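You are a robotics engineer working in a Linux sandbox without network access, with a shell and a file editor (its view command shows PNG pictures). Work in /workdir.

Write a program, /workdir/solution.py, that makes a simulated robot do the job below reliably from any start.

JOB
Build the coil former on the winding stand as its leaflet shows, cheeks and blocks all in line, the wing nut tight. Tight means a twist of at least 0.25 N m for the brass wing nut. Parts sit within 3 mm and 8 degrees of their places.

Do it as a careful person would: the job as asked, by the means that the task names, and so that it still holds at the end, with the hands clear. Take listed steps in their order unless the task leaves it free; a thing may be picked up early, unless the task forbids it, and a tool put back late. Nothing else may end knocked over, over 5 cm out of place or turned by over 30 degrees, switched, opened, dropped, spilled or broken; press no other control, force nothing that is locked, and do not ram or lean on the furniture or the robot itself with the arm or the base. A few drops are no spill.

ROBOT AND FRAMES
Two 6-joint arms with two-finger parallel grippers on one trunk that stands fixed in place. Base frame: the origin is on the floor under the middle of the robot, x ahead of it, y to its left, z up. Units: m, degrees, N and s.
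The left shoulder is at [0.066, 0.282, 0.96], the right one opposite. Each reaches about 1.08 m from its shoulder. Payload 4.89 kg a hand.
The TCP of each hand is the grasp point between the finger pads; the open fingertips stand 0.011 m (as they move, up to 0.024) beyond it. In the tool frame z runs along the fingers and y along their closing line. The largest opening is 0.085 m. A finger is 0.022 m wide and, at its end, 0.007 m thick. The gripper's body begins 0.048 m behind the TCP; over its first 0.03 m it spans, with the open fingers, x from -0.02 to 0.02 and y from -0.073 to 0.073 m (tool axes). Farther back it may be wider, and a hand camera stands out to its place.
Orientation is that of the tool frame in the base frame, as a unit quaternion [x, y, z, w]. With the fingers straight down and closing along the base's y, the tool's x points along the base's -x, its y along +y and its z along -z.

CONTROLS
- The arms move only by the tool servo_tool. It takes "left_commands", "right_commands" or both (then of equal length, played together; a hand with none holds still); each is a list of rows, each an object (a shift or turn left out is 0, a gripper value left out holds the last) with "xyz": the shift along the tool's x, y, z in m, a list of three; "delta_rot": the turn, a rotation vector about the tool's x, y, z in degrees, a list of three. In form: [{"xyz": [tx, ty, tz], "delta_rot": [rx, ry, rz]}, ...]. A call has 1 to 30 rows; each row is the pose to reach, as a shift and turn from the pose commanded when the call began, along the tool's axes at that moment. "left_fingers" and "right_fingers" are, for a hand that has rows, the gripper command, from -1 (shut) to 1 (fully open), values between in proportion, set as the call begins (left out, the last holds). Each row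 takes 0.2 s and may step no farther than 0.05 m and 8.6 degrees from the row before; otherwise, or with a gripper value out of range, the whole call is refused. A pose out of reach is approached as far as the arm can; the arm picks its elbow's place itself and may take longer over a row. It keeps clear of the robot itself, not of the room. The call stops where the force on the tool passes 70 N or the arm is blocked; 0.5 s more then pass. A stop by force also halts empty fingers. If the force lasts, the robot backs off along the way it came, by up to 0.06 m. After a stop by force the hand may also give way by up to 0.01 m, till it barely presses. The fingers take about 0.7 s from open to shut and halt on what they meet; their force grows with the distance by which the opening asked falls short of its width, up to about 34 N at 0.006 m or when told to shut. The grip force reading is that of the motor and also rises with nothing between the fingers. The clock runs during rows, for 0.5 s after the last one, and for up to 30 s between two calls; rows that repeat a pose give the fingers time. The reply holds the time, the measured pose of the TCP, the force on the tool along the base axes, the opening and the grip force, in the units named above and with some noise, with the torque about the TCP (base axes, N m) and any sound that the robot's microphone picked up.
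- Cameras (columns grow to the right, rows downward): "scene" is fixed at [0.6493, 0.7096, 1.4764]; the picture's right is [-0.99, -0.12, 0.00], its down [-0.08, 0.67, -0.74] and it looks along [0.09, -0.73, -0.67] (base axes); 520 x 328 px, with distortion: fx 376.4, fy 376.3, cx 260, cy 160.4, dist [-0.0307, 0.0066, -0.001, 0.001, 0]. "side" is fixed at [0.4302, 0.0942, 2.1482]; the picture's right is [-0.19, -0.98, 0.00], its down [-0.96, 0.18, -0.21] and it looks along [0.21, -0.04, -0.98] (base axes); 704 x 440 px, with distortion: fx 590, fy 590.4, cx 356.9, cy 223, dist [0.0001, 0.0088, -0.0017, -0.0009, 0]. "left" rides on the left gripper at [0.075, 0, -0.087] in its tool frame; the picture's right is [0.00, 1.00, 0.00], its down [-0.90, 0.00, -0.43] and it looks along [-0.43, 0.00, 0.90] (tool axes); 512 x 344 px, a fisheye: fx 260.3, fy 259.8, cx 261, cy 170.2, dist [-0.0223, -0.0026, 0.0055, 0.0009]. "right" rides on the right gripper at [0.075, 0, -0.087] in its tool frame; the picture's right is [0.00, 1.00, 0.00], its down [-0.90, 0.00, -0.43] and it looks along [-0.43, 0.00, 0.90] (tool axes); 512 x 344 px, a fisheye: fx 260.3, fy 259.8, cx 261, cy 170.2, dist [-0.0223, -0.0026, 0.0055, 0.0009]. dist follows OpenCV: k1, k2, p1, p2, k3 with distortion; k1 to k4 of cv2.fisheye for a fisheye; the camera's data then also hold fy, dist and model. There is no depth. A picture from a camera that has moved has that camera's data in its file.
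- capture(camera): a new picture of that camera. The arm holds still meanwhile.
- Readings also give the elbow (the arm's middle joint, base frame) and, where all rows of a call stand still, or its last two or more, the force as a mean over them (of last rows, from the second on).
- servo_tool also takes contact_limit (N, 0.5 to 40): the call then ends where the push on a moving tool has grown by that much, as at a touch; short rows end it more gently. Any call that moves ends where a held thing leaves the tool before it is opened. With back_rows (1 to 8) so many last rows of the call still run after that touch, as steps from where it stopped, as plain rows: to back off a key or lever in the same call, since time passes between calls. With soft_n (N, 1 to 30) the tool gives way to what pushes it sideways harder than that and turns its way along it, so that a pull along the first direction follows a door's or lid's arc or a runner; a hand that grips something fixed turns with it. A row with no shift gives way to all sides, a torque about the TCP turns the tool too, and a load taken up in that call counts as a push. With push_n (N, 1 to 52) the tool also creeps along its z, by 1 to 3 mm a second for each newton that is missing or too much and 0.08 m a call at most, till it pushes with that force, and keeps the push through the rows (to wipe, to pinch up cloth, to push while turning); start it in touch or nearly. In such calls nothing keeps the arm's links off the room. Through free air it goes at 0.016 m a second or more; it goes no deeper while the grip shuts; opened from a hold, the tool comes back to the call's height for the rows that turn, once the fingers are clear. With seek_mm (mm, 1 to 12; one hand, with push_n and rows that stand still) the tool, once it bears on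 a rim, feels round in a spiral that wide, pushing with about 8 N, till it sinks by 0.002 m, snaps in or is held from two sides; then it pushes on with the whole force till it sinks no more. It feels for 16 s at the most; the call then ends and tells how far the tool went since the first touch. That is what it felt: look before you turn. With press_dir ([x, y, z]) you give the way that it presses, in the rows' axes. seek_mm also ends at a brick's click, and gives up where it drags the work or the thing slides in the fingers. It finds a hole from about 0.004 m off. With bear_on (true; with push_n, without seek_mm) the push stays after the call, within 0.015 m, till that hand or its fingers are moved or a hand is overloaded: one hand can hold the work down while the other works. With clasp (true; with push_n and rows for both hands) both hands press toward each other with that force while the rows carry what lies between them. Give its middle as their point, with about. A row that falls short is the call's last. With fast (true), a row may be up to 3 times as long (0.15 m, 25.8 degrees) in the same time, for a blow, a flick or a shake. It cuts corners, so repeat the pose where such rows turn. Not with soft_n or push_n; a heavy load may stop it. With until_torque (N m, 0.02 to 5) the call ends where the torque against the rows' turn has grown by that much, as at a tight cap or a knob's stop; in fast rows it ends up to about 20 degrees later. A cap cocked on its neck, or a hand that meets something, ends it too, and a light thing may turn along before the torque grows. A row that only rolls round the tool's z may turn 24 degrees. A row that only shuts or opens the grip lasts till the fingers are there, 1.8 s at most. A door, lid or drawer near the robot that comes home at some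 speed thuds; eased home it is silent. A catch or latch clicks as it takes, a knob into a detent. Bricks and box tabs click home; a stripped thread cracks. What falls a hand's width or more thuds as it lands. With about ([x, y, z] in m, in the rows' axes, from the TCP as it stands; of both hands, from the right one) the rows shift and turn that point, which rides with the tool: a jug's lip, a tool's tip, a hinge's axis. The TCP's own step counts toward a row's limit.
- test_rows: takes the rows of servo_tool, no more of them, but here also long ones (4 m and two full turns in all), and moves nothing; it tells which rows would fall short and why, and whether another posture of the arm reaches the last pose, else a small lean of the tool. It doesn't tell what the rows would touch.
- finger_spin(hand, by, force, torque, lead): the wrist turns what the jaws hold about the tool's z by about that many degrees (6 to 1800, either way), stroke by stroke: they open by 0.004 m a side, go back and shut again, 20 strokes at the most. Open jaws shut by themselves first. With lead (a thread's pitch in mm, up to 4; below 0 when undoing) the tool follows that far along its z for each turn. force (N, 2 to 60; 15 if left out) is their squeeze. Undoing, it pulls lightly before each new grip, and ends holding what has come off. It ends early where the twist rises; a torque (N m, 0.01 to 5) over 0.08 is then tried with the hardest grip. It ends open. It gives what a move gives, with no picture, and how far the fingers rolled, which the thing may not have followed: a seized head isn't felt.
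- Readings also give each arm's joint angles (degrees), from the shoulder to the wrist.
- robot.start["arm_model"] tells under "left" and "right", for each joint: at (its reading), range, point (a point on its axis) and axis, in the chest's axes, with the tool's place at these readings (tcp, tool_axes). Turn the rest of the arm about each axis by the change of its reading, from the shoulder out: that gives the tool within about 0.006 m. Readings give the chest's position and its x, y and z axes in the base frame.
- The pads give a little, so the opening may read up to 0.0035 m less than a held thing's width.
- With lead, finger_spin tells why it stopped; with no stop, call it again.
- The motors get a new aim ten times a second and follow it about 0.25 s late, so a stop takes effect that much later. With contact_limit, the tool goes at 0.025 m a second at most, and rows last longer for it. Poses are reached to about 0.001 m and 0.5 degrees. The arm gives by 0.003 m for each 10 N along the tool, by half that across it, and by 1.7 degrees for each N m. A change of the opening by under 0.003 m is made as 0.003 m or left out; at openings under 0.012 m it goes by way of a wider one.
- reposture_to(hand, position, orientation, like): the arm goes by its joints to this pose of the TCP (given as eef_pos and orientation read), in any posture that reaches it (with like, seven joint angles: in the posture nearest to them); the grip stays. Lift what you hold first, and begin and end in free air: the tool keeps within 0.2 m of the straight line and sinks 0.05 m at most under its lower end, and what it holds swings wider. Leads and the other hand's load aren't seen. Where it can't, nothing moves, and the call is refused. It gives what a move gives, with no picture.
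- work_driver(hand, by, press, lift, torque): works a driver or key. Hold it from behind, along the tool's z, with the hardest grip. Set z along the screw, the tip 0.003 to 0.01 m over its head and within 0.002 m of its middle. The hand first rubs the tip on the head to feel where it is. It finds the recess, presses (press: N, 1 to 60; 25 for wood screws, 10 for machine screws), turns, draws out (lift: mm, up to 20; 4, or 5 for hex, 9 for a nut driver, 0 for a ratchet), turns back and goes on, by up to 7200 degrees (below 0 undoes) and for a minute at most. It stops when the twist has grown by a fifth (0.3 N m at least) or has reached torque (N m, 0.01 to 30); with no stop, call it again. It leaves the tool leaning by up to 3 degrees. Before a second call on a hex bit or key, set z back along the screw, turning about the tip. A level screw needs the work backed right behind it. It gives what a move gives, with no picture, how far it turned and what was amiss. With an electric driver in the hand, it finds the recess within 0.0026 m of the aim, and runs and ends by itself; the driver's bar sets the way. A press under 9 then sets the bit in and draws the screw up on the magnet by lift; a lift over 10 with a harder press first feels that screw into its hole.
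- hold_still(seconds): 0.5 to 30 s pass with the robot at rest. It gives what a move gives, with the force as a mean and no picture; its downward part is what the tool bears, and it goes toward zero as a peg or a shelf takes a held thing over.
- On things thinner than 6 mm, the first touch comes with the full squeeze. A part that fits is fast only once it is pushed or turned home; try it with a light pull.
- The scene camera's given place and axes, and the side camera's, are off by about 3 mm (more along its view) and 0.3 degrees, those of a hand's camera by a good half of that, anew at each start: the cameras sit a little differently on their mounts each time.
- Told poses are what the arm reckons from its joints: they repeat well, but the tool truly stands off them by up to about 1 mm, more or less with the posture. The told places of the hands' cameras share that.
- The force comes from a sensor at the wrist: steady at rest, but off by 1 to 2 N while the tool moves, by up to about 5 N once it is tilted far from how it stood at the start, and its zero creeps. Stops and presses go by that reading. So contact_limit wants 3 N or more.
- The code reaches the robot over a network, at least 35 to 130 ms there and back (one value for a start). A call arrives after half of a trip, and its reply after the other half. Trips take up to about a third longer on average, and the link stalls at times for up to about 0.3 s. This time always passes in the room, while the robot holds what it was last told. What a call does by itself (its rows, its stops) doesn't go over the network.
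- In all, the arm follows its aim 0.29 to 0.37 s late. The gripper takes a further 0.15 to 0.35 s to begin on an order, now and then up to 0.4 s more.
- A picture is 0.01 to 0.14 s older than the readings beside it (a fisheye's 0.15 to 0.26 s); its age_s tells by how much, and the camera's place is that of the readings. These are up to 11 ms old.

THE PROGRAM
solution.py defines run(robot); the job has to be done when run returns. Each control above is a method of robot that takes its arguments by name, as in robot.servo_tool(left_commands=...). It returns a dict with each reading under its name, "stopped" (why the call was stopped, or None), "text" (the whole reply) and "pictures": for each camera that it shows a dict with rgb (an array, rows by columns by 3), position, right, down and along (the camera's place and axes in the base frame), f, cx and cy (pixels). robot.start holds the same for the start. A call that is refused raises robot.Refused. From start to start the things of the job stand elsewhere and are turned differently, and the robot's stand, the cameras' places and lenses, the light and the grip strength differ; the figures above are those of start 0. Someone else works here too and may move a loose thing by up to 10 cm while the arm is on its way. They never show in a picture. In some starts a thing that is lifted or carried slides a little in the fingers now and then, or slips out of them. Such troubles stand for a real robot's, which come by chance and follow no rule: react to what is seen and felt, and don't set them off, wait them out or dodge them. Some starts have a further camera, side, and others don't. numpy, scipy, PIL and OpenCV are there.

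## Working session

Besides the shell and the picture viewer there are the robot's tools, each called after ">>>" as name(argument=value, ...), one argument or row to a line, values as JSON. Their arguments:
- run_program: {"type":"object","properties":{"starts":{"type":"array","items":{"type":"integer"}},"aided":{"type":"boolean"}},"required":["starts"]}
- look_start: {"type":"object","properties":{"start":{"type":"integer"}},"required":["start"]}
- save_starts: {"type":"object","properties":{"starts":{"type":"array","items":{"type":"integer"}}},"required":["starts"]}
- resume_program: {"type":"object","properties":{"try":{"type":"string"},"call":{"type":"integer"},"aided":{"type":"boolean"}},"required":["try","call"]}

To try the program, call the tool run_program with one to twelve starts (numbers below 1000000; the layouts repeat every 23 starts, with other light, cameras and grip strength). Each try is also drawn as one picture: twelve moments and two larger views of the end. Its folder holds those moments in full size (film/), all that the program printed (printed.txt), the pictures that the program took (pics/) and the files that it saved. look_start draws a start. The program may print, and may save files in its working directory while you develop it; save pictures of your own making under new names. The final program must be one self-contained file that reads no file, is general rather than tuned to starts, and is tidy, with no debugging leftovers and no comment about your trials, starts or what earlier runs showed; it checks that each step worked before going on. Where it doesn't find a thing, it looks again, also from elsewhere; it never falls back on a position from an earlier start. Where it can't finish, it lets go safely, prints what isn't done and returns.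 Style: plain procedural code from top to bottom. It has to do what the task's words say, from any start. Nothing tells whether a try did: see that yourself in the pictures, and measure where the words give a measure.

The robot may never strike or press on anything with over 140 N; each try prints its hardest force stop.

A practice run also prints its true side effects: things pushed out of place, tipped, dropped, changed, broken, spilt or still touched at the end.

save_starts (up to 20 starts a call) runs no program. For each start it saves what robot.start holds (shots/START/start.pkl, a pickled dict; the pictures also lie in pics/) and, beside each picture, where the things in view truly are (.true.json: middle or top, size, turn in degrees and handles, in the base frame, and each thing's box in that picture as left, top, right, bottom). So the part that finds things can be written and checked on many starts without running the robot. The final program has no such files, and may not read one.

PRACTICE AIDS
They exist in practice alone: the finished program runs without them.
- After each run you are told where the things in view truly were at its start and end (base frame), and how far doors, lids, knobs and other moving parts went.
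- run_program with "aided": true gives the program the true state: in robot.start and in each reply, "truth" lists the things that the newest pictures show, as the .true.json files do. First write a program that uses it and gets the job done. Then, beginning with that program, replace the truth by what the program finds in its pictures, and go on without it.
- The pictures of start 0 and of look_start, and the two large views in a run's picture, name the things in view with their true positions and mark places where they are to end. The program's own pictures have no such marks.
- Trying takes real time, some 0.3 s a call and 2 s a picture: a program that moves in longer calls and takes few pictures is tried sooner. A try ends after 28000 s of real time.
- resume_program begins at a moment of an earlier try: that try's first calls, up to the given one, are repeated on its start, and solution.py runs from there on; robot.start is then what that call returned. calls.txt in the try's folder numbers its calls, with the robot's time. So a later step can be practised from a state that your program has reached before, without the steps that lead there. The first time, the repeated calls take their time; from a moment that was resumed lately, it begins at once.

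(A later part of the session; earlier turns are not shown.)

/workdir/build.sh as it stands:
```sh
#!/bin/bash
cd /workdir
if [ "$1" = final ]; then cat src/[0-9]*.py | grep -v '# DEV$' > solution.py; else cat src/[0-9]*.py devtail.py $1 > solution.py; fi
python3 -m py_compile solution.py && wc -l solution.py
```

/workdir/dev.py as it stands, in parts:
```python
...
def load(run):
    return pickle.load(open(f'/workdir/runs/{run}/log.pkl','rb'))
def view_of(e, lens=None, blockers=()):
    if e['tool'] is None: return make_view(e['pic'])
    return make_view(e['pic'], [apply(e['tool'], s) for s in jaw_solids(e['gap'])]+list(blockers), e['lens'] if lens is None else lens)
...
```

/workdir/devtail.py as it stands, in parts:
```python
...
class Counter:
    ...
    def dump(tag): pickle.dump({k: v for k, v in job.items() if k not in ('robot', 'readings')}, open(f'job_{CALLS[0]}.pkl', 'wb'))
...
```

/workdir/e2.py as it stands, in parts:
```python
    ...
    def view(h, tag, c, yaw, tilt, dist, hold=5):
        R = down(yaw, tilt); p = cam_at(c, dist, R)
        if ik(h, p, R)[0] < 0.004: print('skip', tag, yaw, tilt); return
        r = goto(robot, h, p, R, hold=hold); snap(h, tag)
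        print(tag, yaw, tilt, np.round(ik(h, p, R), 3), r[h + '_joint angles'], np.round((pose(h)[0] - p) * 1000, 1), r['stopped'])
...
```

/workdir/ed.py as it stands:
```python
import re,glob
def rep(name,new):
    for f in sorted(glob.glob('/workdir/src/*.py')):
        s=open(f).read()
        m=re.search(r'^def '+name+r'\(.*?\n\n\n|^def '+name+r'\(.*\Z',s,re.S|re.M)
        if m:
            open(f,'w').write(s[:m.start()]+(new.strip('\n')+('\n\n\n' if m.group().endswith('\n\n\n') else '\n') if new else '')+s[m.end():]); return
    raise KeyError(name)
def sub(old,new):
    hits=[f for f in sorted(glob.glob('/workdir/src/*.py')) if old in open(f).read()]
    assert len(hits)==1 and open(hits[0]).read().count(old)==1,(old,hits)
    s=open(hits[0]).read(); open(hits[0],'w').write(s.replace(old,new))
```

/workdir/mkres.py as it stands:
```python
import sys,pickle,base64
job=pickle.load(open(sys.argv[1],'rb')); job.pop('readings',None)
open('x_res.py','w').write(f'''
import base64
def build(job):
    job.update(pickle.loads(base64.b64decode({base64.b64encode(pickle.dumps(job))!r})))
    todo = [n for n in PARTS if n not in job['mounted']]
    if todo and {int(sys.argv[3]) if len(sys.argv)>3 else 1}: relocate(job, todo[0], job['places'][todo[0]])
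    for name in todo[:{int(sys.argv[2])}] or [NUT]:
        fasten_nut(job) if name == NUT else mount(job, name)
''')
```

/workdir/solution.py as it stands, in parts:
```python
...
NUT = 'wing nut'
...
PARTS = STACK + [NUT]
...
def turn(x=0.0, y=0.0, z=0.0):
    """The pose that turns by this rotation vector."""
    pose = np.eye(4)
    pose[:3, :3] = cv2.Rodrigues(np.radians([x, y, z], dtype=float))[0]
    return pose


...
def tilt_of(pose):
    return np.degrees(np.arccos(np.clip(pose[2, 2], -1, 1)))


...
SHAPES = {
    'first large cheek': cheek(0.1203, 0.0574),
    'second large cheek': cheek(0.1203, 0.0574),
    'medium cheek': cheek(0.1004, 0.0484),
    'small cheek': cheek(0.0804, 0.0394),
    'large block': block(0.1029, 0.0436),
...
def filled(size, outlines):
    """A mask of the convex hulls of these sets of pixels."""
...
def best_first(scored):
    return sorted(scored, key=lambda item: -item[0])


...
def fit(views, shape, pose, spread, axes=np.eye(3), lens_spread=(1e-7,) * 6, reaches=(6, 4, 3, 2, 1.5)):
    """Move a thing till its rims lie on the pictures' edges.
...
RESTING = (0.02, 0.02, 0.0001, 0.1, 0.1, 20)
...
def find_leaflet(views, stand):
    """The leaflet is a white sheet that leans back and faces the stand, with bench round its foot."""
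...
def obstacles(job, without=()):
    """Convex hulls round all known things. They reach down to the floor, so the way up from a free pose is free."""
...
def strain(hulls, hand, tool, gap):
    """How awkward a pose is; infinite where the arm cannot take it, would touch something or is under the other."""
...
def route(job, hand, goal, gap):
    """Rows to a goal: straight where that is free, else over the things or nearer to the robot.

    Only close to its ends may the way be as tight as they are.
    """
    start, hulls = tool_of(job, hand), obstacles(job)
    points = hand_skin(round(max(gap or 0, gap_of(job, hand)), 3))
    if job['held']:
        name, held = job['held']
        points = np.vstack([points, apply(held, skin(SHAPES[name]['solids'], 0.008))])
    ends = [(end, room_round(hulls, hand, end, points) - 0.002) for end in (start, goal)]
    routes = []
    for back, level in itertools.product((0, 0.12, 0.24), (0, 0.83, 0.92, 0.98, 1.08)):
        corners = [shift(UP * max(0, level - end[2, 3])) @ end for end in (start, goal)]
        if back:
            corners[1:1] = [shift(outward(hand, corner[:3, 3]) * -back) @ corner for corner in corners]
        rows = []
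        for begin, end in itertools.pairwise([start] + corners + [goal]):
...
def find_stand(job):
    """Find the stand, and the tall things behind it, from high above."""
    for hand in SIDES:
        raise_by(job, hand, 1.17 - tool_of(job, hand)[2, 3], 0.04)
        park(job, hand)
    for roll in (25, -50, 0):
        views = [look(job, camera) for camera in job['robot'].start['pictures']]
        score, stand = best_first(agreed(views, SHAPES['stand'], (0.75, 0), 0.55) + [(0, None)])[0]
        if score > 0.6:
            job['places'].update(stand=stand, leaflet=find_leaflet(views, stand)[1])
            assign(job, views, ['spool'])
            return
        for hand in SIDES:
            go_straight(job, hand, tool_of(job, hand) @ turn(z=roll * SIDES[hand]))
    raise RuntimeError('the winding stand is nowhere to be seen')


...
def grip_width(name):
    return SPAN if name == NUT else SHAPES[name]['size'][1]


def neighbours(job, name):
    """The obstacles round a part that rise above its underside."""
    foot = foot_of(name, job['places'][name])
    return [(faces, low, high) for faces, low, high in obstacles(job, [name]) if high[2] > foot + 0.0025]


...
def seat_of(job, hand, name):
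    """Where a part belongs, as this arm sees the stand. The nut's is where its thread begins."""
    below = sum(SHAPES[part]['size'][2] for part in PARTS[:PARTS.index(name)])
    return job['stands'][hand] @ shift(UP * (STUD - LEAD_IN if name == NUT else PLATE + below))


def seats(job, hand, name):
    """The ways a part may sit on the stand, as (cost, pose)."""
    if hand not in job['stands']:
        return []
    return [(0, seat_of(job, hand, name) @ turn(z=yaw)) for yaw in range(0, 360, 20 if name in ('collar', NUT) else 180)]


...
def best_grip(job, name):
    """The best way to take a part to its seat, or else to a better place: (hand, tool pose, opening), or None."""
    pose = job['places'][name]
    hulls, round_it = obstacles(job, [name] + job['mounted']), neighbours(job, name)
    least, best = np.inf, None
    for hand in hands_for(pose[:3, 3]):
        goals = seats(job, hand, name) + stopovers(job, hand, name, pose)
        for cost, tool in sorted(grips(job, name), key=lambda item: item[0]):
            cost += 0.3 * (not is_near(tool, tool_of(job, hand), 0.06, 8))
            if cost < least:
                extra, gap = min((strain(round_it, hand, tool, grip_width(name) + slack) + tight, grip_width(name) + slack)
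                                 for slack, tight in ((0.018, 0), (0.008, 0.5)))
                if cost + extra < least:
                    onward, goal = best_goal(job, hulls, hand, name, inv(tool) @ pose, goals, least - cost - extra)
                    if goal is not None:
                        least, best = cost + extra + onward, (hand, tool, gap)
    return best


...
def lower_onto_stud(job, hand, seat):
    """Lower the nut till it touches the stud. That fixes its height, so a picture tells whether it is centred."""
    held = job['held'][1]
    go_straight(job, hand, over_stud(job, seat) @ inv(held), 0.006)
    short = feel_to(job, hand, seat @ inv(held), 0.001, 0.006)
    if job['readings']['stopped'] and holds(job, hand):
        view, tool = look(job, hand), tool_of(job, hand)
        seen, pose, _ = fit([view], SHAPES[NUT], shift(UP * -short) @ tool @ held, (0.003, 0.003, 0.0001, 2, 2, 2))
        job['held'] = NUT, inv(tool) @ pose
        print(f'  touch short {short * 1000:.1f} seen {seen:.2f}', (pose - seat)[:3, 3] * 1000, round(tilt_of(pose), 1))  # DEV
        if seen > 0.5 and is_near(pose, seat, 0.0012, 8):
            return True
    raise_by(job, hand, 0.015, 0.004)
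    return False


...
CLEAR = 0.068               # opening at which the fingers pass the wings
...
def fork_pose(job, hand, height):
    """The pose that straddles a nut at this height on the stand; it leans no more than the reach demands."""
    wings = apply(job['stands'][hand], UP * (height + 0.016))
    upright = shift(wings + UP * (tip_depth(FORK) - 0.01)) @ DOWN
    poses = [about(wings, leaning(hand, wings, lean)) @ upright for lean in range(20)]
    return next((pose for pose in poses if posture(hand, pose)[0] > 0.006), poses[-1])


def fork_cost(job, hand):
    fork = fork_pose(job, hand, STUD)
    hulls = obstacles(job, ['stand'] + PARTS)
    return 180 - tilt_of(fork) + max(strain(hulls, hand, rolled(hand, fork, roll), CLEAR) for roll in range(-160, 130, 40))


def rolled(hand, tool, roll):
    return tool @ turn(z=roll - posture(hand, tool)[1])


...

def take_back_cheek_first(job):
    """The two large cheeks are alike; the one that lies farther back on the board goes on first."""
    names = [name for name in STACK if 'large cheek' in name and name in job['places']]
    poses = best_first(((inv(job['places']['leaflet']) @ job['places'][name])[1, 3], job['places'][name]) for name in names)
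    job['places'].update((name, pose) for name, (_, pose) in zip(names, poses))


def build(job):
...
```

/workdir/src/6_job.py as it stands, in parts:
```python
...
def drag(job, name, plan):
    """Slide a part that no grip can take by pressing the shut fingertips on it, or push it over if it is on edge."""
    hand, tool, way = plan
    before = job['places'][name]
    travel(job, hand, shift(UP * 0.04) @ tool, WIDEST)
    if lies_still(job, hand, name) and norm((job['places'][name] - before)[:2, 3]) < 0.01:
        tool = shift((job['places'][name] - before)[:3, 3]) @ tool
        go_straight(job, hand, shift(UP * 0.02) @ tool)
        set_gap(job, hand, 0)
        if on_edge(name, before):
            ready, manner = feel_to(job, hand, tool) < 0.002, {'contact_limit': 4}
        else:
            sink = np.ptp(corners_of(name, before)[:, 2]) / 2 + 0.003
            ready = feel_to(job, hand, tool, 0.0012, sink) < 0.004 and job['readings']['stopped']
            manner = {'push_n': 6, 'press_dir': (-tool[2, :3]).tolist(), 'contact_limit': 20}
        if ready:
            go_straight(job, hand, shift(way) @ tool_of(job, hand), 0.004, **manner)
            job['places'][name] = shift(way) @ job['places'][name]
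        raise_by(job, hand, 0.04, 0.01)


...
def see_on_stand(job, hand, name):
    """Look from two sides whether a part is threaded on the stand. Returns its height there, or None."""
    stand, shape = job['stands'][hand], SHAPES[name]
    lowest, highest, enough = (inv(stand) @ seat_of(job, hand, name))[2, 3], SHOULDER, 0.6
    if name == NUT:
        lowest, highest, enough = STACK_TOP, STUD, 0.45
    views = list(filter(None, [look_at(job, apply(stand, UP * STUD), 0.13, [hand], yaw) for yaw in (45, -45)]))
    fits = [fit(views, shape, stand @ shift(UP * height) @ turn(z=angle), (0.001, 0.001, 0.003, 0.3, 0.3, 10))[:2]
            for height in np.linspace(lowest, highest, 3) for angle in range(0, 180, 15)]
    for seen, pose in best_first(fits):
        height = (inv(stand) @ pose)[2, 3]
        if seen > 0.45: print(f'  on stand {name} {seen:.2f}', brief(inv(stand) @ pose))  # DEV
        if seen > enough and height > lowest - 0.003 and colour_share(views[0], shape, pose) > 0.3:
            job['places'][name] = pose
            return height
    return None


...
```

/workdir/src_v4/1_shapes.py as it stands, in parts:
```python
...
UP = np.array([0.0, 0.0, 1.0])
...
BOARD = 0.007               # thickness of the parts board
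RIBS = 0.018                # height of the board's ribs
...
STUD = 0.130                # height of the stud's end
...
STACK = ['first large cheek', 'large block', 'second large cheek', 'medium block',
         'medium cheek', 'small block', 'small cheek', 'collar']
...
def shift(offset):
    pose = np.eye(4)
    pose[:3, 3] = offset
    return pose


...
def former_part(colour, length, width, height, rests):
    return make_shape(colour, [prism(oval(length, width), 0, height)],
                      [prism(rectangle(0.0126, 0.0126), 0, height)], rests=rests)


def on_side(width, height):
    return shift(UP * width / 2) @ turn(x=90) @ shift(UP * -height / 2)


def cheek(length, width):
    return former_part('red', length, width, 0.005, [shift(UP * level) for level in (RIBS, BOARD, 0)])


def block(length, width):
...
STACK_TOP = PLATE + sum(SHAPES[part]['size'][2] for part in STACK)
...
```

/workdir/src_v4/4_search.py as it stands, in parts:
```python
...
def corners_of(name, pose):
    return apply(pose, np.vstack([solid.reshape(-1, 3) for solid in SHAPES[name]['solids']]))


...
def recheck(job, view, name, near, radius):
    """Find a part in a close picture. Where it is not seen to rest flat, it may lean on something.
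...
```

View /workdir/v/a.png

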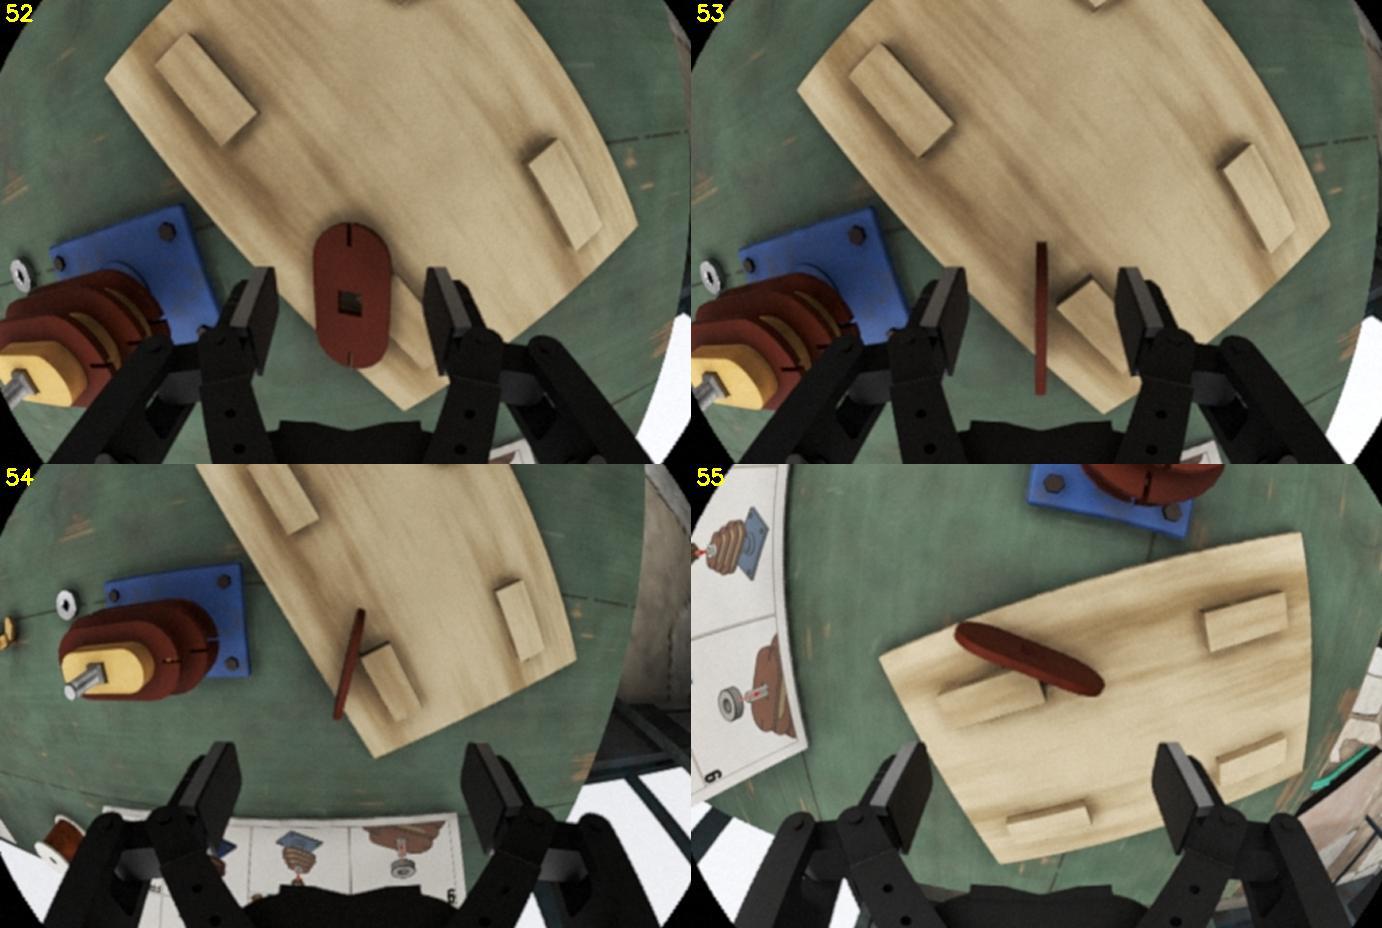

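```bash
cd /workdir && cp -r src src_v5 && python3 - <<'E'
from ed import *
sub("sink = np.ptp(corners_of(name, before)[:, 2]) / 2 + 0.003","sink = np.ptp(corners_of(name, before)[:, 2]) + 0.004")
rep('cheek','''def cheek(length, width):
    flat = [shift(UP * level) for level in (RIBS, BOARD, 0)]
    return former_part('red', length, width, 0.005, flat + [shift(UP * BOARD) @ on_side(width, 0.005)])
''')
sub("lowest, highest, enough = STACK_TOP, STUD, 0.45","lowest, highest, enough = STACK_TOP, STUD, 0.52")
E
cat t_survey.py; cat t_recheck.py; cat both.sh; cat t_on2.py
cat > t.py <<'E'
exec(open('dev.py').read())
def say(*a): print(*a)
L=load('022_start5')
near=L[53]['places']['small cheek']
for i in (53,54,55,56,60):
    e=L[i]; job={'places':dict(e['places']),'mounted':STACK[:6]}
    t=time.time(); print(i, recheck(job,view_of(e),'small cheek',near,0.03 if i==53 else .14), time.time()-t)
E
python3 t.py
```

```text
exec(open('dev.py').read())
if os.environ.get('X'): exec(open(os.environ['X']).read())
res=[]
for run in sys.argv[1:]:
    run=os.path.basename(run); L=load(run); tr=truth_of(int(run.split('start')[1]))
    S=[e for e in L if 'survey' in e['who']][:3]
    vs=[view_of(e) for e in S]; st=S[-1]['places']['stand']; line=''; t=time.time()
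    job={'places':{k:S[-1]['places'][k] for k in ('stand','leaflet')},'mounted':[]}
    vs=[past_the_stack(job,v) for v in vs]
    for n in SHAPES:
        if n in('second large cheek','stand','leaflet','spool'): continue
        T=[tr[k] for k in tr if k==n or 'large cheek' in n and 'large cheek' in k]
        c=agreed(vs,SHAPES[n],st[:3,3],.58)
        ok=[min(norm((p[:3,3]-q)[:2]) for q in T)<.025 for s,p in c]
        free=[s for (s,p),o in zip(c,ok) if not o and not is_taken(job,n,p) and min(norm((p[:3,3]-q)[:2]) for k,q in tr.items() if k!='board')>.025]
        line+=f" {''.join(w[0] for w in n.split())}:"+('+'.join(f'{s:.2f}'+'e'*int(on_edge(n,p)) for (s,p),o in zip(c,ok) if o) or '----')+'/'+f"{max([s for (s,p),o in zip(c,ok) if not o]+[0]):.2f}/{max(free+[0]):.2f}".replace('0.','.')
    print(f'{run:14}',line,round(time.time()-t),flush=True)
exec(open('dev.py').read())
for r in sys.argv[1:]:
    r=os.path.basename(r); L=load(r)
    tr=open(f'runs/{r}/trace.txt').read().split('\n')
    for k,l in enumerate(tr):
        nx=[m for m in tr[k+1:k+40] if not m.startswith('  recheck')][:1]
        if '[look' in l and nx and nx[0].startswith('recheck'):
            i=int(l.split()[1]); name=nx[0][8:].split(')')[0]; e=L[i]; v=view_of(e); job={'places':dict(e['places'])}
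            job['mounted']=[n for n in PARTS if n in job['places'] and n!=name and is_on_stand(job,job['places'][n])]
            eye=v['pose'][:3,3]; d=(v['pose']@turn(x=-8))[:3,2]; near=job['places'].get(name,shift(eye+d*(BENCH-eye[2])/d[2]))
            if 'relocate' in l: job['places'].pop(name,None)
            t=time.time(); out=[]; say=lambda *a: out.append(' '.join(map(str,a)))
            ok=recheck(job,v,name,near,0.14 if 'relocate' in l or 'assign' in l else 0.03)
            T=[np.array(t['centre']) for t in e['truth'] or [] if short(t['name'])==name.replace('first ','').replace('second ','')]
            err=f"err {min(norm(apply(job['places'][name],UP*SHAPES[name]['size'][2]/2)-c) for c in T)*1000:.0f}" if ok and T else 'err -'
            print(r,i,'reloc' if 'relocate' in l else 'assign' if 'assign' in l else 'close','was',nx[0].split()[-1],'now',ok,err,out[-1] if ok else (name,out[:1]))
#!/bin/bash
# both.sh script runs... : split over two cores
export OMP_NUM_THREADS=1 OPENBLAS_NUM_THREADS=1
s=$1; shift; n=$(( ($# + 1) / 2 ))
python3 $s "${@:1:$n}" > /tmp/o1.txt 2>&1 & python3 $s "${@:$((n+1))}" > /tmp/o2.txt 2>&1; wait; cat /tmp/o1.txt /tmp/o2.txt
exec(open('dev.py').read())
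for run in sys.argv[1:]:
    run=os.path.basename(run); L=load(run); line=run
    O=[e for e in L if 'see_on_stand' in e['who'] and 'fasten_nut' in e['who']]
    for k in range(0,len(O),2):
        vs=[view_of(e) for e in O[k:k+2]]; e=O[k]; stand=e['stands'][e['camera']]
        fits = best_first([fit(vs, SHAPES[NUT], stand @ shift(UP * height) @ turn(z=angle),(0.001, 0.001, 0.003, 0.3, 0.3, 10))[:2] for height in np.linspace(STACK_TOP,STUD, 3) for angle in range(0, 180, 15)])
        sc,p=fits[0]; wrong=max([a for a,q in fits if abs(wrap(heading(q[:,0])-heading(p[:,0]),180))>20 or abs(q[2,3]-p[2,3])>.003])
        line+=f" {sc:.2f}/{wrong:.2f}@{(inv(stand)@p)[:3,3]*1000} base {norm((vs[0]['pose']-vs[1]['pose'])[:3,3])*1000:.0f}"
    print(line)
  recheck small cheek seen 0.61 of 0.7 colour 0.60 round 0.07 <[871.6 147.7 758.2] yaw 167.0 tilt 81.8> 12
  recheck small cheek seen 0.52 of 0.7 colour 0.95 round 0.03 <[882.2 147.4 756.7] yaw 166.9 tilt 90.0> 12
  recheck small cheek seen 0.46 of 0.7 colour 0.64 round 0.06 <[876.4 151.  760.6] yaw 166.7 tilt 97.8> 12
53 False 0.2727487087249756
  recheck small cheek seen 0.69 of 0.7 colour 0.68 round 0.06 <[876.6 151.1 759.9] yaw 166.4 tilt 97.1> 24
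  recheck small cheek seen 0.59 of 0.7 colour 0.63 round 0.06 <[875.  147.2 758.6] yaw 166.6 tilt 75.2> 24
54 False 0.5110912322998047
  recheck small cheek seen 0.80 of 0.7 colour 1.00 round 0.07 <[877.1 149.  756.7] yaw 167.2 tilt 90.0> 26
55 True 0.5379958152770996
  recheck small cheek seen 0.76 of 0.7 colour 1.00 round 0.05 <[877.1 147.9 756.7] yaw 167.1 tilt 90.0> 26
56 True 0.5489907264709473
  recheck small cheek seen 0.76 of 0.7 colour 0.61 round 0.06 <[876.5 146.6 758.2] yaw 167.0 tilt 79.9> 24
60 True 0.503542423248291
```

```bash
cd /workdir && ls runs | tail -27 | tr '\n' ' '; ./both.sh t_survey.py runs/021_* ; ls runs/022_start5 runs/022_start9 | tr '\n' ' '
```

```text
019_start2313 020_start2300 020_start2301 020_start2303 020_start2305 020_start2314 020_start2315 020_start2316 020_start2318 020_start2319 020_start2320 020_start2321 020_start2322 021_start2306 021_start2317 021_start2322 021_start2327 021_start2331 021_start2332 021_start2334 021_start2335 022_start13 022_start2 022_start20 022_start21 022_start5 022_start9 021_start2306   flc:1.55+1.47/.56/.28 mc:1.59/.61/.14 sc:1.39/.33/.27 lb:1.39/.40/.29 mb:1.46/.44/.32 sb:1.42/.22/.22 c:1.50/.23/.17 wn:1.04/.31/.31 b:1.23/.10/.10 bc:1.34/.57/.00 rc:0.83/.47/.26 29
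021_start2317   flc:1.57+1.33/.49/.07 mc:1.34/.70/.14 sc:1.14/.33/.27 lb:1.73/.55/.17 mb:1.57/.61/.17 sb:1.72/.32/.20 c:1.60/.37/.37 wn:1.32/.39/.39 b:1.32/.09/.09 bc:1.47/.51/.00 rc:1.48/.54/.37 30
021_start2322   flc:1.59+1.42/.65/.19 mc:1.57/.50/.33 sc:1.37/.50/.14 lb:1.43/.56/.20 mb:1.66/.58/.30 sb:1.71/.37/.37 c:1.47/.21/.21 wn:1.32/.39/.39 b:1.23/.16/.16 bc:1.45/.43/.00 rc:1.22/.56/.32 29
021_start2327   flc:1.57+1.38/.62/.42 mc:1.57/.60/.23 sc:1.21/.44/.33 lb:1.68/.46/.22 mb:1.44/.36/.32 sb:1.67/.54/.54 c:1.52/.34/.25 wn:1.08/.28/.28 b:1.04/.09/.09 bc:1.45/.38/.00 rc:0.92/.49/.29 28
021_start2331   flc:1.56+1.41/.64/.30 mc:1.57/.67/.10 sc:1.36/.49/.29 lb:1.65/.53/.27 mb:1.74/.61/.35 sb:1.65/.32/.32 c:1.19/.33/.30 wn:1.30/.32/.32 b:1.46/.16/.16 bc:1.45/.47/.00 rc:1.28/.56/.18 29
021_start2332   flc:1.56+1.48/.47/.23 mc:1.41/.60/.41 sc:1.41/.35/.26 lb:1.67/.21/.17 mb:1.35/.43/.23 sb:1.50/.33/.33 c:1.39/.39/.39 wn:1.28/.38/.38 b:1.39/.16/.16 bc:1.45/.45/.00 rc:1.21/.51/.10 30
021_start2334   flc:1.59+1.46+0.15e/.49/.08 mc:1.56/.58/.18 sc:1.51/.44/.17 lb:1.65/.44/.17 mb:1.73/.56/.13 sb:1.65/.22/.19 c:1.34/.32/.30 wn:0.75/.30/.30 b:1.42/.09/.09 bc:1.45/.56/.00 rc:1.23/.48/.45 29
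021_start2335   flc:1.54+1.40/.51/.27 mc:1.42/.60/.22 sc:1.32/.38/.29 lb:1.66/.51/.21 mb:1.66/.46/.27 sb:1.67/.39/.39 c:1.51/.31/.26 wn:0.79/.33/.33 b:1.41/.12/.12 bc:1.39/.48/.00 rc:1.10/.58/.27 29
runs/022_start5: calls.txt film film.png job_109.pkl job_142.pkl job_174.pkl job_206.pkl job_245.pkl job_277.pkl job_63.pkl job_fail.pkl log.pkl pics printed.txt solution.py trace.txt  runs/022_start9: calls.txt film film.png job_114.pkl job_168.pkl job_59.pkl job_fail.pkl log.pkl pics printed.txt solution.py trace.txt 
```

```bash
cd /workdir && ./both.sh t_recheck.py runs/021_* runs/022_* > /tmp/rc.txt; wc -l /tmp/rc.txt; grep -v 'was True now True\|was False now False' /tmp/rc.txt | cut -c1-200; grep cheek /tmp/rc.txt | grep 'now True' | grep -E 'tilt ([5-9][0-9]|1[0-9][0-9])\.' | cut -c1-200
```

```text
335 /tmp/rc.txt
021_start2317 41 reloc was True now False err - ('wing nut', [])
021_start2334 19 assign was True now False err - ('wing nut', ['  recheck wing nut seen 0.54 of 0.62 colour 0.11 round 0.10 <[1198.5 -206.1  732.7] yaw -7.6 tilt 31.3> 12'])
021_start2335 23 reloc was True now False err - ('large block', [])
022_start13 27 reloc was True now False err - ('large block', ['  recheck large block seen 0.45 of 0.7 colour 0.89 round 0.42 <[826.1 179.1 751.8] yaw 7.6 tilt 90.0> 25'])
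022_start13 48 reloc was True now False err - ('small block', [])
022_start5 31 reloc was True now False err - ('second large cheek', ['  recheck second large cheek seen 0.53 of 0.7 colour 1.00 round 0.00 <[742.6  25.8 746.4] yaw 166.4 tilt 12.7> 26'])
022_start9 22 reloc was False now True err 6   recheck first large cheek seen 0.87 of 0.7 colour 0.68 round 0.00 <[941.2  63.4 742.9] yaw 36.4 tilt 7.8> 25
022_start9 33 reloc was False now True err -   recheck large block seen 0.97 of 0.7 colour 0.88 round 0.04 <[1004.2 -143.5  730. ] yaw 122.1 tilt 0.0> 3
022_start9 34 reloc was True now False err - ('large block', [])
```

```bash
cd /workdir && python3 - <<'E'
exec(open('dev.py').read())
job=pickle.load(open('runs/022_start5/job_fail.pkl','rb'))
L=load('022_start5')
job['places']=dict(L[53]['places']); job['working']='left'
print(job['mounted'], job['held'], list(job['places']))
pickle.dump(job,open('/tmp/j5.pkl','wb'))
E
python3 mkres.py /tmp/j5.pkl 1 1 && ./build.sh x_res.py; sed -n 300,305p runs/022_start5/calls.txt | cut -c1-150
```

```text
['first large cheek', 'large block', 'second large cheek', 'medium block', 'medium cheek', 'small block'] None ['stand', 'leaflet', 'spool', 'blue carton', 'collar', 'board', 'red carton', 'wing nut', 'first large cheek', 'large block', 'second large cheek', 'medium block', 'medium cheek', 'small block', 'small cheek']
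1538 solution.py
300 629.6 s servo_tool
301 631.5 s servo_tool
302 634.3 s servo_tool
303 636.0 s servo_tool
304 637.2 s servo_tool
305 638.3 s hold_still
```

>>> resume_program(
  try="022_start5",
  call=303,
  aided=true,
)

```text
start 5: the program ran to its end; ended at 701 s after 33 calls; force stops 0; side effects: none; picture: runs/023_start5/film.png
truly, at the start (base frame, m): large former cheek middle [0.845, 0.277, 0.75], turned 25.0 degrees; large former block middle [1.009, -0.265, 0.736], turned 125.0 degrees; large former cheek middle [0.752, 0.107, 0.75], turned 27.0 degrees; medium former block middle [0.776, -0.213, 0.736], turned 92.0 degrees; medium former cheek middle [0.702, 0.205, 0.75], turned 29.0 degrees; small former block middle [0.687, -0.104, 0.736], turned 52.0 degrees; small former cheek middle [0.895, 0.179, 0.75], turned 31.0 degrees; steel clamp collar middle [0.818, -0.108, 0.735], turned -38.0 degrees; brass wing nut middle [0.834, -0.232, 0.742], turned -74.0 degrees
truly, at the end (base frame, m): large former cheek middle [0.85, 0.01, 0.782], turned -90.0 degrees; large former block middle [0.85, 0.01, 0.791], turned -91.0 degrees; large former cheek middle [0.85, 0.01, 0.8], turned 90.0 degrees; medium former block middle [0.85, 0.01, 0.809], turned 90.0 degrees; medium former cheek middle [0.85, 0.01, 0.818], turned -90.0 degrees; small former block middle [0.85, 0.01, 0.827], turned 90.0 degrees; small former cheek middle [0.85, 0.01, 0.836], turned 90.0 degrees; steel clamp collar middle [0.818, -0.108, 0.735], turned -38.0 degrees; brass wing nut middle [0.834, -0.232, 0.742], turned -74.0 degrees
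truly, parts that move: brown spares mailer left inner wall turns from 90 (shut) to 0 (open) degrees: -0 at the start, -0 to -0 on the way, -0 at the end; brown spares mailer left wall top turns from 90 (shut) to 0 (open) degrees: -0 at the start, -0 to -0 on the way, -0 at the end; brown spares mailer left lid wing turns from 90 (shut) to 0 (open) degrees: 0 at the start, 0 to 0 on the way, 0 at the end; brown spares mailer left back ear turns from 90 (shut) to 0 (open) degrees: 0 at the start, 0 to 0 on the way, 0 at the end; brown spares mailer left outer wall turns from 90 (shut) to 0 (open) degrees: -0 at the start, -0 to -0 on the way, -0 at the end
  * relocate ['small cheek'] 6
  * drag ['small cheek'] 14
  * relocate ['small cheek'] 17
The coil former is built and its wing nut is tight.
peak twist 0.07 force 3.5 calls 33 looks 6 real 39 cpu 4
```

```bash
cd /workdir && python3 - <<'E'
exec(open('dev.py').read())
job=pickle.load(open('runs/022_start21/job_fail.pkl','rb'))
job['working']='left'
pickle.dump(job,open('/tmp/j5.pkl','wb'))
E
python3 mkres.py /tmp/j5.pkl 1 1 && ./build.sh x_res.py
```

```text
1538 solution.py
```

>>> resume_program(
  try="022_start21",
  call=160,
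  aided=true,
)

```text
start 21: the program ran to its end; ended at 428 s after 33 calls; force stops 0; side effects: none; picture: runs/024_start21/film.png
truly, at the start (base frame, m): large former cheek middle [0.965, 0.304, 0.75], turned -11.0 degrees; large former block middle [0.815, -0.303, 0.736], turned -156.0 degrees; large former cheek middle [0.789, 0.221, 0.75], turned -9.0 degrees; medium former block middle [0.729, -0.068, 0.736], turned -133.0 degrees; medium former cheek middle [0.807, 0.33, 0.75], turned -7.0 degrees; small former block middle [0.928, -0.16, 0.736], turned 127.0 degrees; small former cheek middle [0.946, 0.195, 0.75], turned -5.0 degrees; steel clamp collar middle [0.846, -0.182, 0.735], turned 17.0 degrees; brass wing nut middle [0.708, -0.196, 0.742], turned 168.0 degrees
truly, at the end (base frame, m): large former cheek middle [0.9, 0.059, 0.782], turned 90.0 degrees; large former block middle [0.9, 0.059, 0.791], turned -90.0 degrees; large former cheek middle [0.9, 0.06, 0.8], turned 90.0 degrees; medium former block middle [0.729, -0.068, 0.736], turned -133.0 degrees; medium former cheek middle [0.81, 0.328, 0.75], turned -8.0 degrees; small former block middle [0.928, -0.16, 0.736], turned 127.0 degrees; small former cheek middle [0.947, 0.191, 0.75], turned -7.0 degrees; steel clamp collar middle [0.846, -0.182, 0.735], turned 17.0 degrees; brass wing nut middle [0.708, -0.196, 0.742], turned 168.0 degrees
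truly, parts that move: brown spares mailer left inner wall turns from 90 (shut) to 0 (open) degrees: -0 at the start, -0 to -0 on the way, -0 at the end; brown spares mailer left wall top turns from 90 (shut) to 0 (open) degrees: -0 at the start, -0 to -0 on the way, -0 at the end; brown spares mailer left outer wall turns from 90 (shut) to 0 (open) degrees: -0 at the start, -0 to -0 on the way, -0 at the end; brown spares mailer left back ear turns from 90 (shut) to 0 (open) degrees: 0 at the start, 0 to 0 on the way, 0 at the end; brown spares mailer left front ear turns from 90 (shut) to 0 (open) degrees: -0 at the start, -0 to -0 on the way, -0 at the end
  * relocate ['second large cheek'] 3
  * drag ['second large cheek'] 12
  * relocate ['second large cheek'] 16
The coil former is built and its wing nut is tight.
peak twist 0.15 force 9.4 calls 33 looks 5 real 57 cpu 7
```

```bash
cd /workdir && ./build.sh final && awk 'length>120{print NR": "length": "$0}' solution.py; python3 -m pyflakes solution.py 2>&1 | head; python3 - <<'E'
import ast,re
s=open('solution.py').read(); t=ast.parse(s)
names=[n.name for n in t.body if isinstance(n,ast.FunctionDef)]+[x.id for n in t.body if isinstance(n,ast.Assign) for x in n.targets]+[a.asname or a.name for n in t.body if isinstance(n,(ast.Import,ast.ImportFrom)) for a in n.names]
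used={n.id for n in ast.walk(t) if isinstance(n,ast.Name) and isinstance(n.ctx,ast.Load)}
print([n for n in names if n not in used])
for f in ast.walk(t):
    if isinstance(f,ast.FunctionDef):
        st={n.id for n in ast.walk(f) if isinstance(n,ast.Name) and isinstance(n.ctx,ast.Store)}|{a.arg for a in f.args.args}
        ld={n.id for n in ast.walk(f) if isinstance(n,ast.Name) and isinstance(n.ctx,ast.Load)}
        if st-ld-{'_'}: print('unused',f.name,st-ld-{'_'})
        if st&set(names): print('shadow',f.name,st&set(names))
E
grep -n 'print\|say(' solution.py; python3 --version
```

```text
1454 solution.py
471: 121:     fits = [fit(views, SHAPES['leaflet'], pose, RESTING, reaches=(8, 6, 4, 3))[:2] for _, pose in best_first(found)[:20]]
833: 122:     return dict(view, clear=view['clear'] & ~ndimage.binary_dilation(filled(view['clear'].shape, outlines), iterations=3))
964: 121:     return [(0, seat_of(job, hand, name) @ turn(z=yaw)) for yaw in range(0, 360, 20 if name in ('collar', NUT) else 180)]
1041: 123:                 extra, gap = min((strain(round_it, hand, tool, grip_width(name) + slack) + tight, grip_width(name) + slack)
1331: 123:     return 180 - tilt_of(fork) + max(strain(hulls, hand, rolled(hand, fork, roll), CLEAR) for roll in range(-160, 130, 40))
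1405: 124:     poses = best_first(((inv(job['places']['leaflet']) @ job['places'][name])[1, 3], job['places'][name]) for name in names)
python3.13: No module named pyflakes
['run']
shadow make_shape {'outward'}
shadow outline_of {'outward'}
unused lower_onto_seat {'name'}
1447:        print('The coil former is built and its wing nut is tight.')
1450:        print(f"Stopped: {trouble}. Not done: {', '.join(left + ['tightening the wing nut'])}.")
1454:        print(f'The hand could not be taken clear: {trouble}.')
Python 3.13.15
```

```bash
cd /workdir && python3 - <<'E'
from ed import *
import re,glob
sub("""    fits = [fit(views, SHAPES['leaflet'], pose, RESTING, reaches=(8, 6, 4, 3))[:2] for _, pose in best_first(found)[:20]]
    return best_first(fits)[0]""","""    fits = [fit(views, SHAPES['leaflet'], pose, RESTING, reaches=(8, 6, 4, 3)) for _, pose in best_first(found)[:20]]
    return best_first(fits)[0][1]""")
sub("leaflet=find_leaflet(views, stand)[1])","leaflet=find_leaflet(views, stand))")
sub("""    return dict(view, clear=view['clear'] & ~ndimage.binary_dilation(filled(view['clear'].shape, outlines), iterations=3))""",
"""    covered = ndimage.binary_dilation(filled(view['clear'].shape, outlines), iterations=3)
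    return dict(view, clear=view['clear'] & ~covered)""")
rep('seats','''def seats(job, hand, name):
    """The ways a part may sit on the stand, as (cost, pose); none for an arm that has not measured the stand."""
    yaws = range(0, 360, 20 if name in ('collar', NUT) else 180)
    return [(0, seat_of(job, hand, name) @ turn(z=yaw)) for yaw in yaws if hand in job['stands']]
''')
sub("""                extra, gap = min((strain(round_it, hand, tool, grip_width(name) + slack) + tight, grip_width(name) + slack)
                                 for slack, tight in ((0.018, 0), (0.008, 0.5)))""",
"""                extra, gap = min((strain(round_it, hand, tool, gap) + tight, gap) for tight, gap in gaps)""")
sub("""    hulls, round_it = obstacles(job, [name] + job['mounted']), neighbours(job, name)
""","""    hulls, round_it = obstacles(job, [name] + job['mounted']), neighbours(job, name)
    gaps = (0, grip_width(name) + 0.018), (0.5, grip_width(name) + 0.008)
""")
rep('fork_cost','''def fork_cost(job, hand):
    """How awkward it is for a hand to turn the nut."""
    fork, hulls = fork_pose(job, hand, STUD), obstacles(job, ['stand'] + PARTS)
    strains = [strain(hulls, hand, rolled(hand, fork, roll), CLEAR) for roll in range(-160, 130, 40)]
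    return 180 - tilt_of(fork) + max(strains)
''')
rep('take_back_cheek_first','''def take_back_cheek_first(job):
    """The two large cheeks are alike; the one that lies farther back on the board goes on first."""
    places = job['places']
    names = [name for name in STACK if 'large cheek' in name and name in places]
    poses = sorted((places[name] for name in names), key=lambda pose: -(inv(places['leaflet']) @ pose)[1, 3])
    places.update(zip(names, poses))
''')
sub("""    name, held = job['held']
    goal, hover = seat""","""    held = job['held'][1]
    goal, hover = seat""")
for f in glob.glob('src/[3-8]*.py'):
    s=open(f).read(); open(f,'w').write(re.sub(r'\boutward\(', 'away_from(', s))
E
./build.sh final && awk 'length>120{print NR": "length": "$0}' solution.py; grep -n away_from solution.py | cut -c1-130
```

```text
1456 solution.py
514:def away_from(hand, point):
520:    return turn(*np.cross(away_from(hand, point), UP) * angle)
525:        tool = shift(away_from(hand, tool[:3, 3]) * min(0, posture(hand, tool)[0] - 0.004)) @ tool
674:            corners[1:1] = [shift(away_from(hand, corner[:3, 3]) * -back) @ corner for corner in corners]
990:             shift(spot) @ turn(z=heading(away_from(hand, spot)) + yaw) @ rest)
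1083:        for gain, way in best_first((gain - 20 * way @ away_from(hand, top), way) for gain, way in ways):
```

```bash
cd /workdir && ./build.sh
```

```text
1532 solution.py
```

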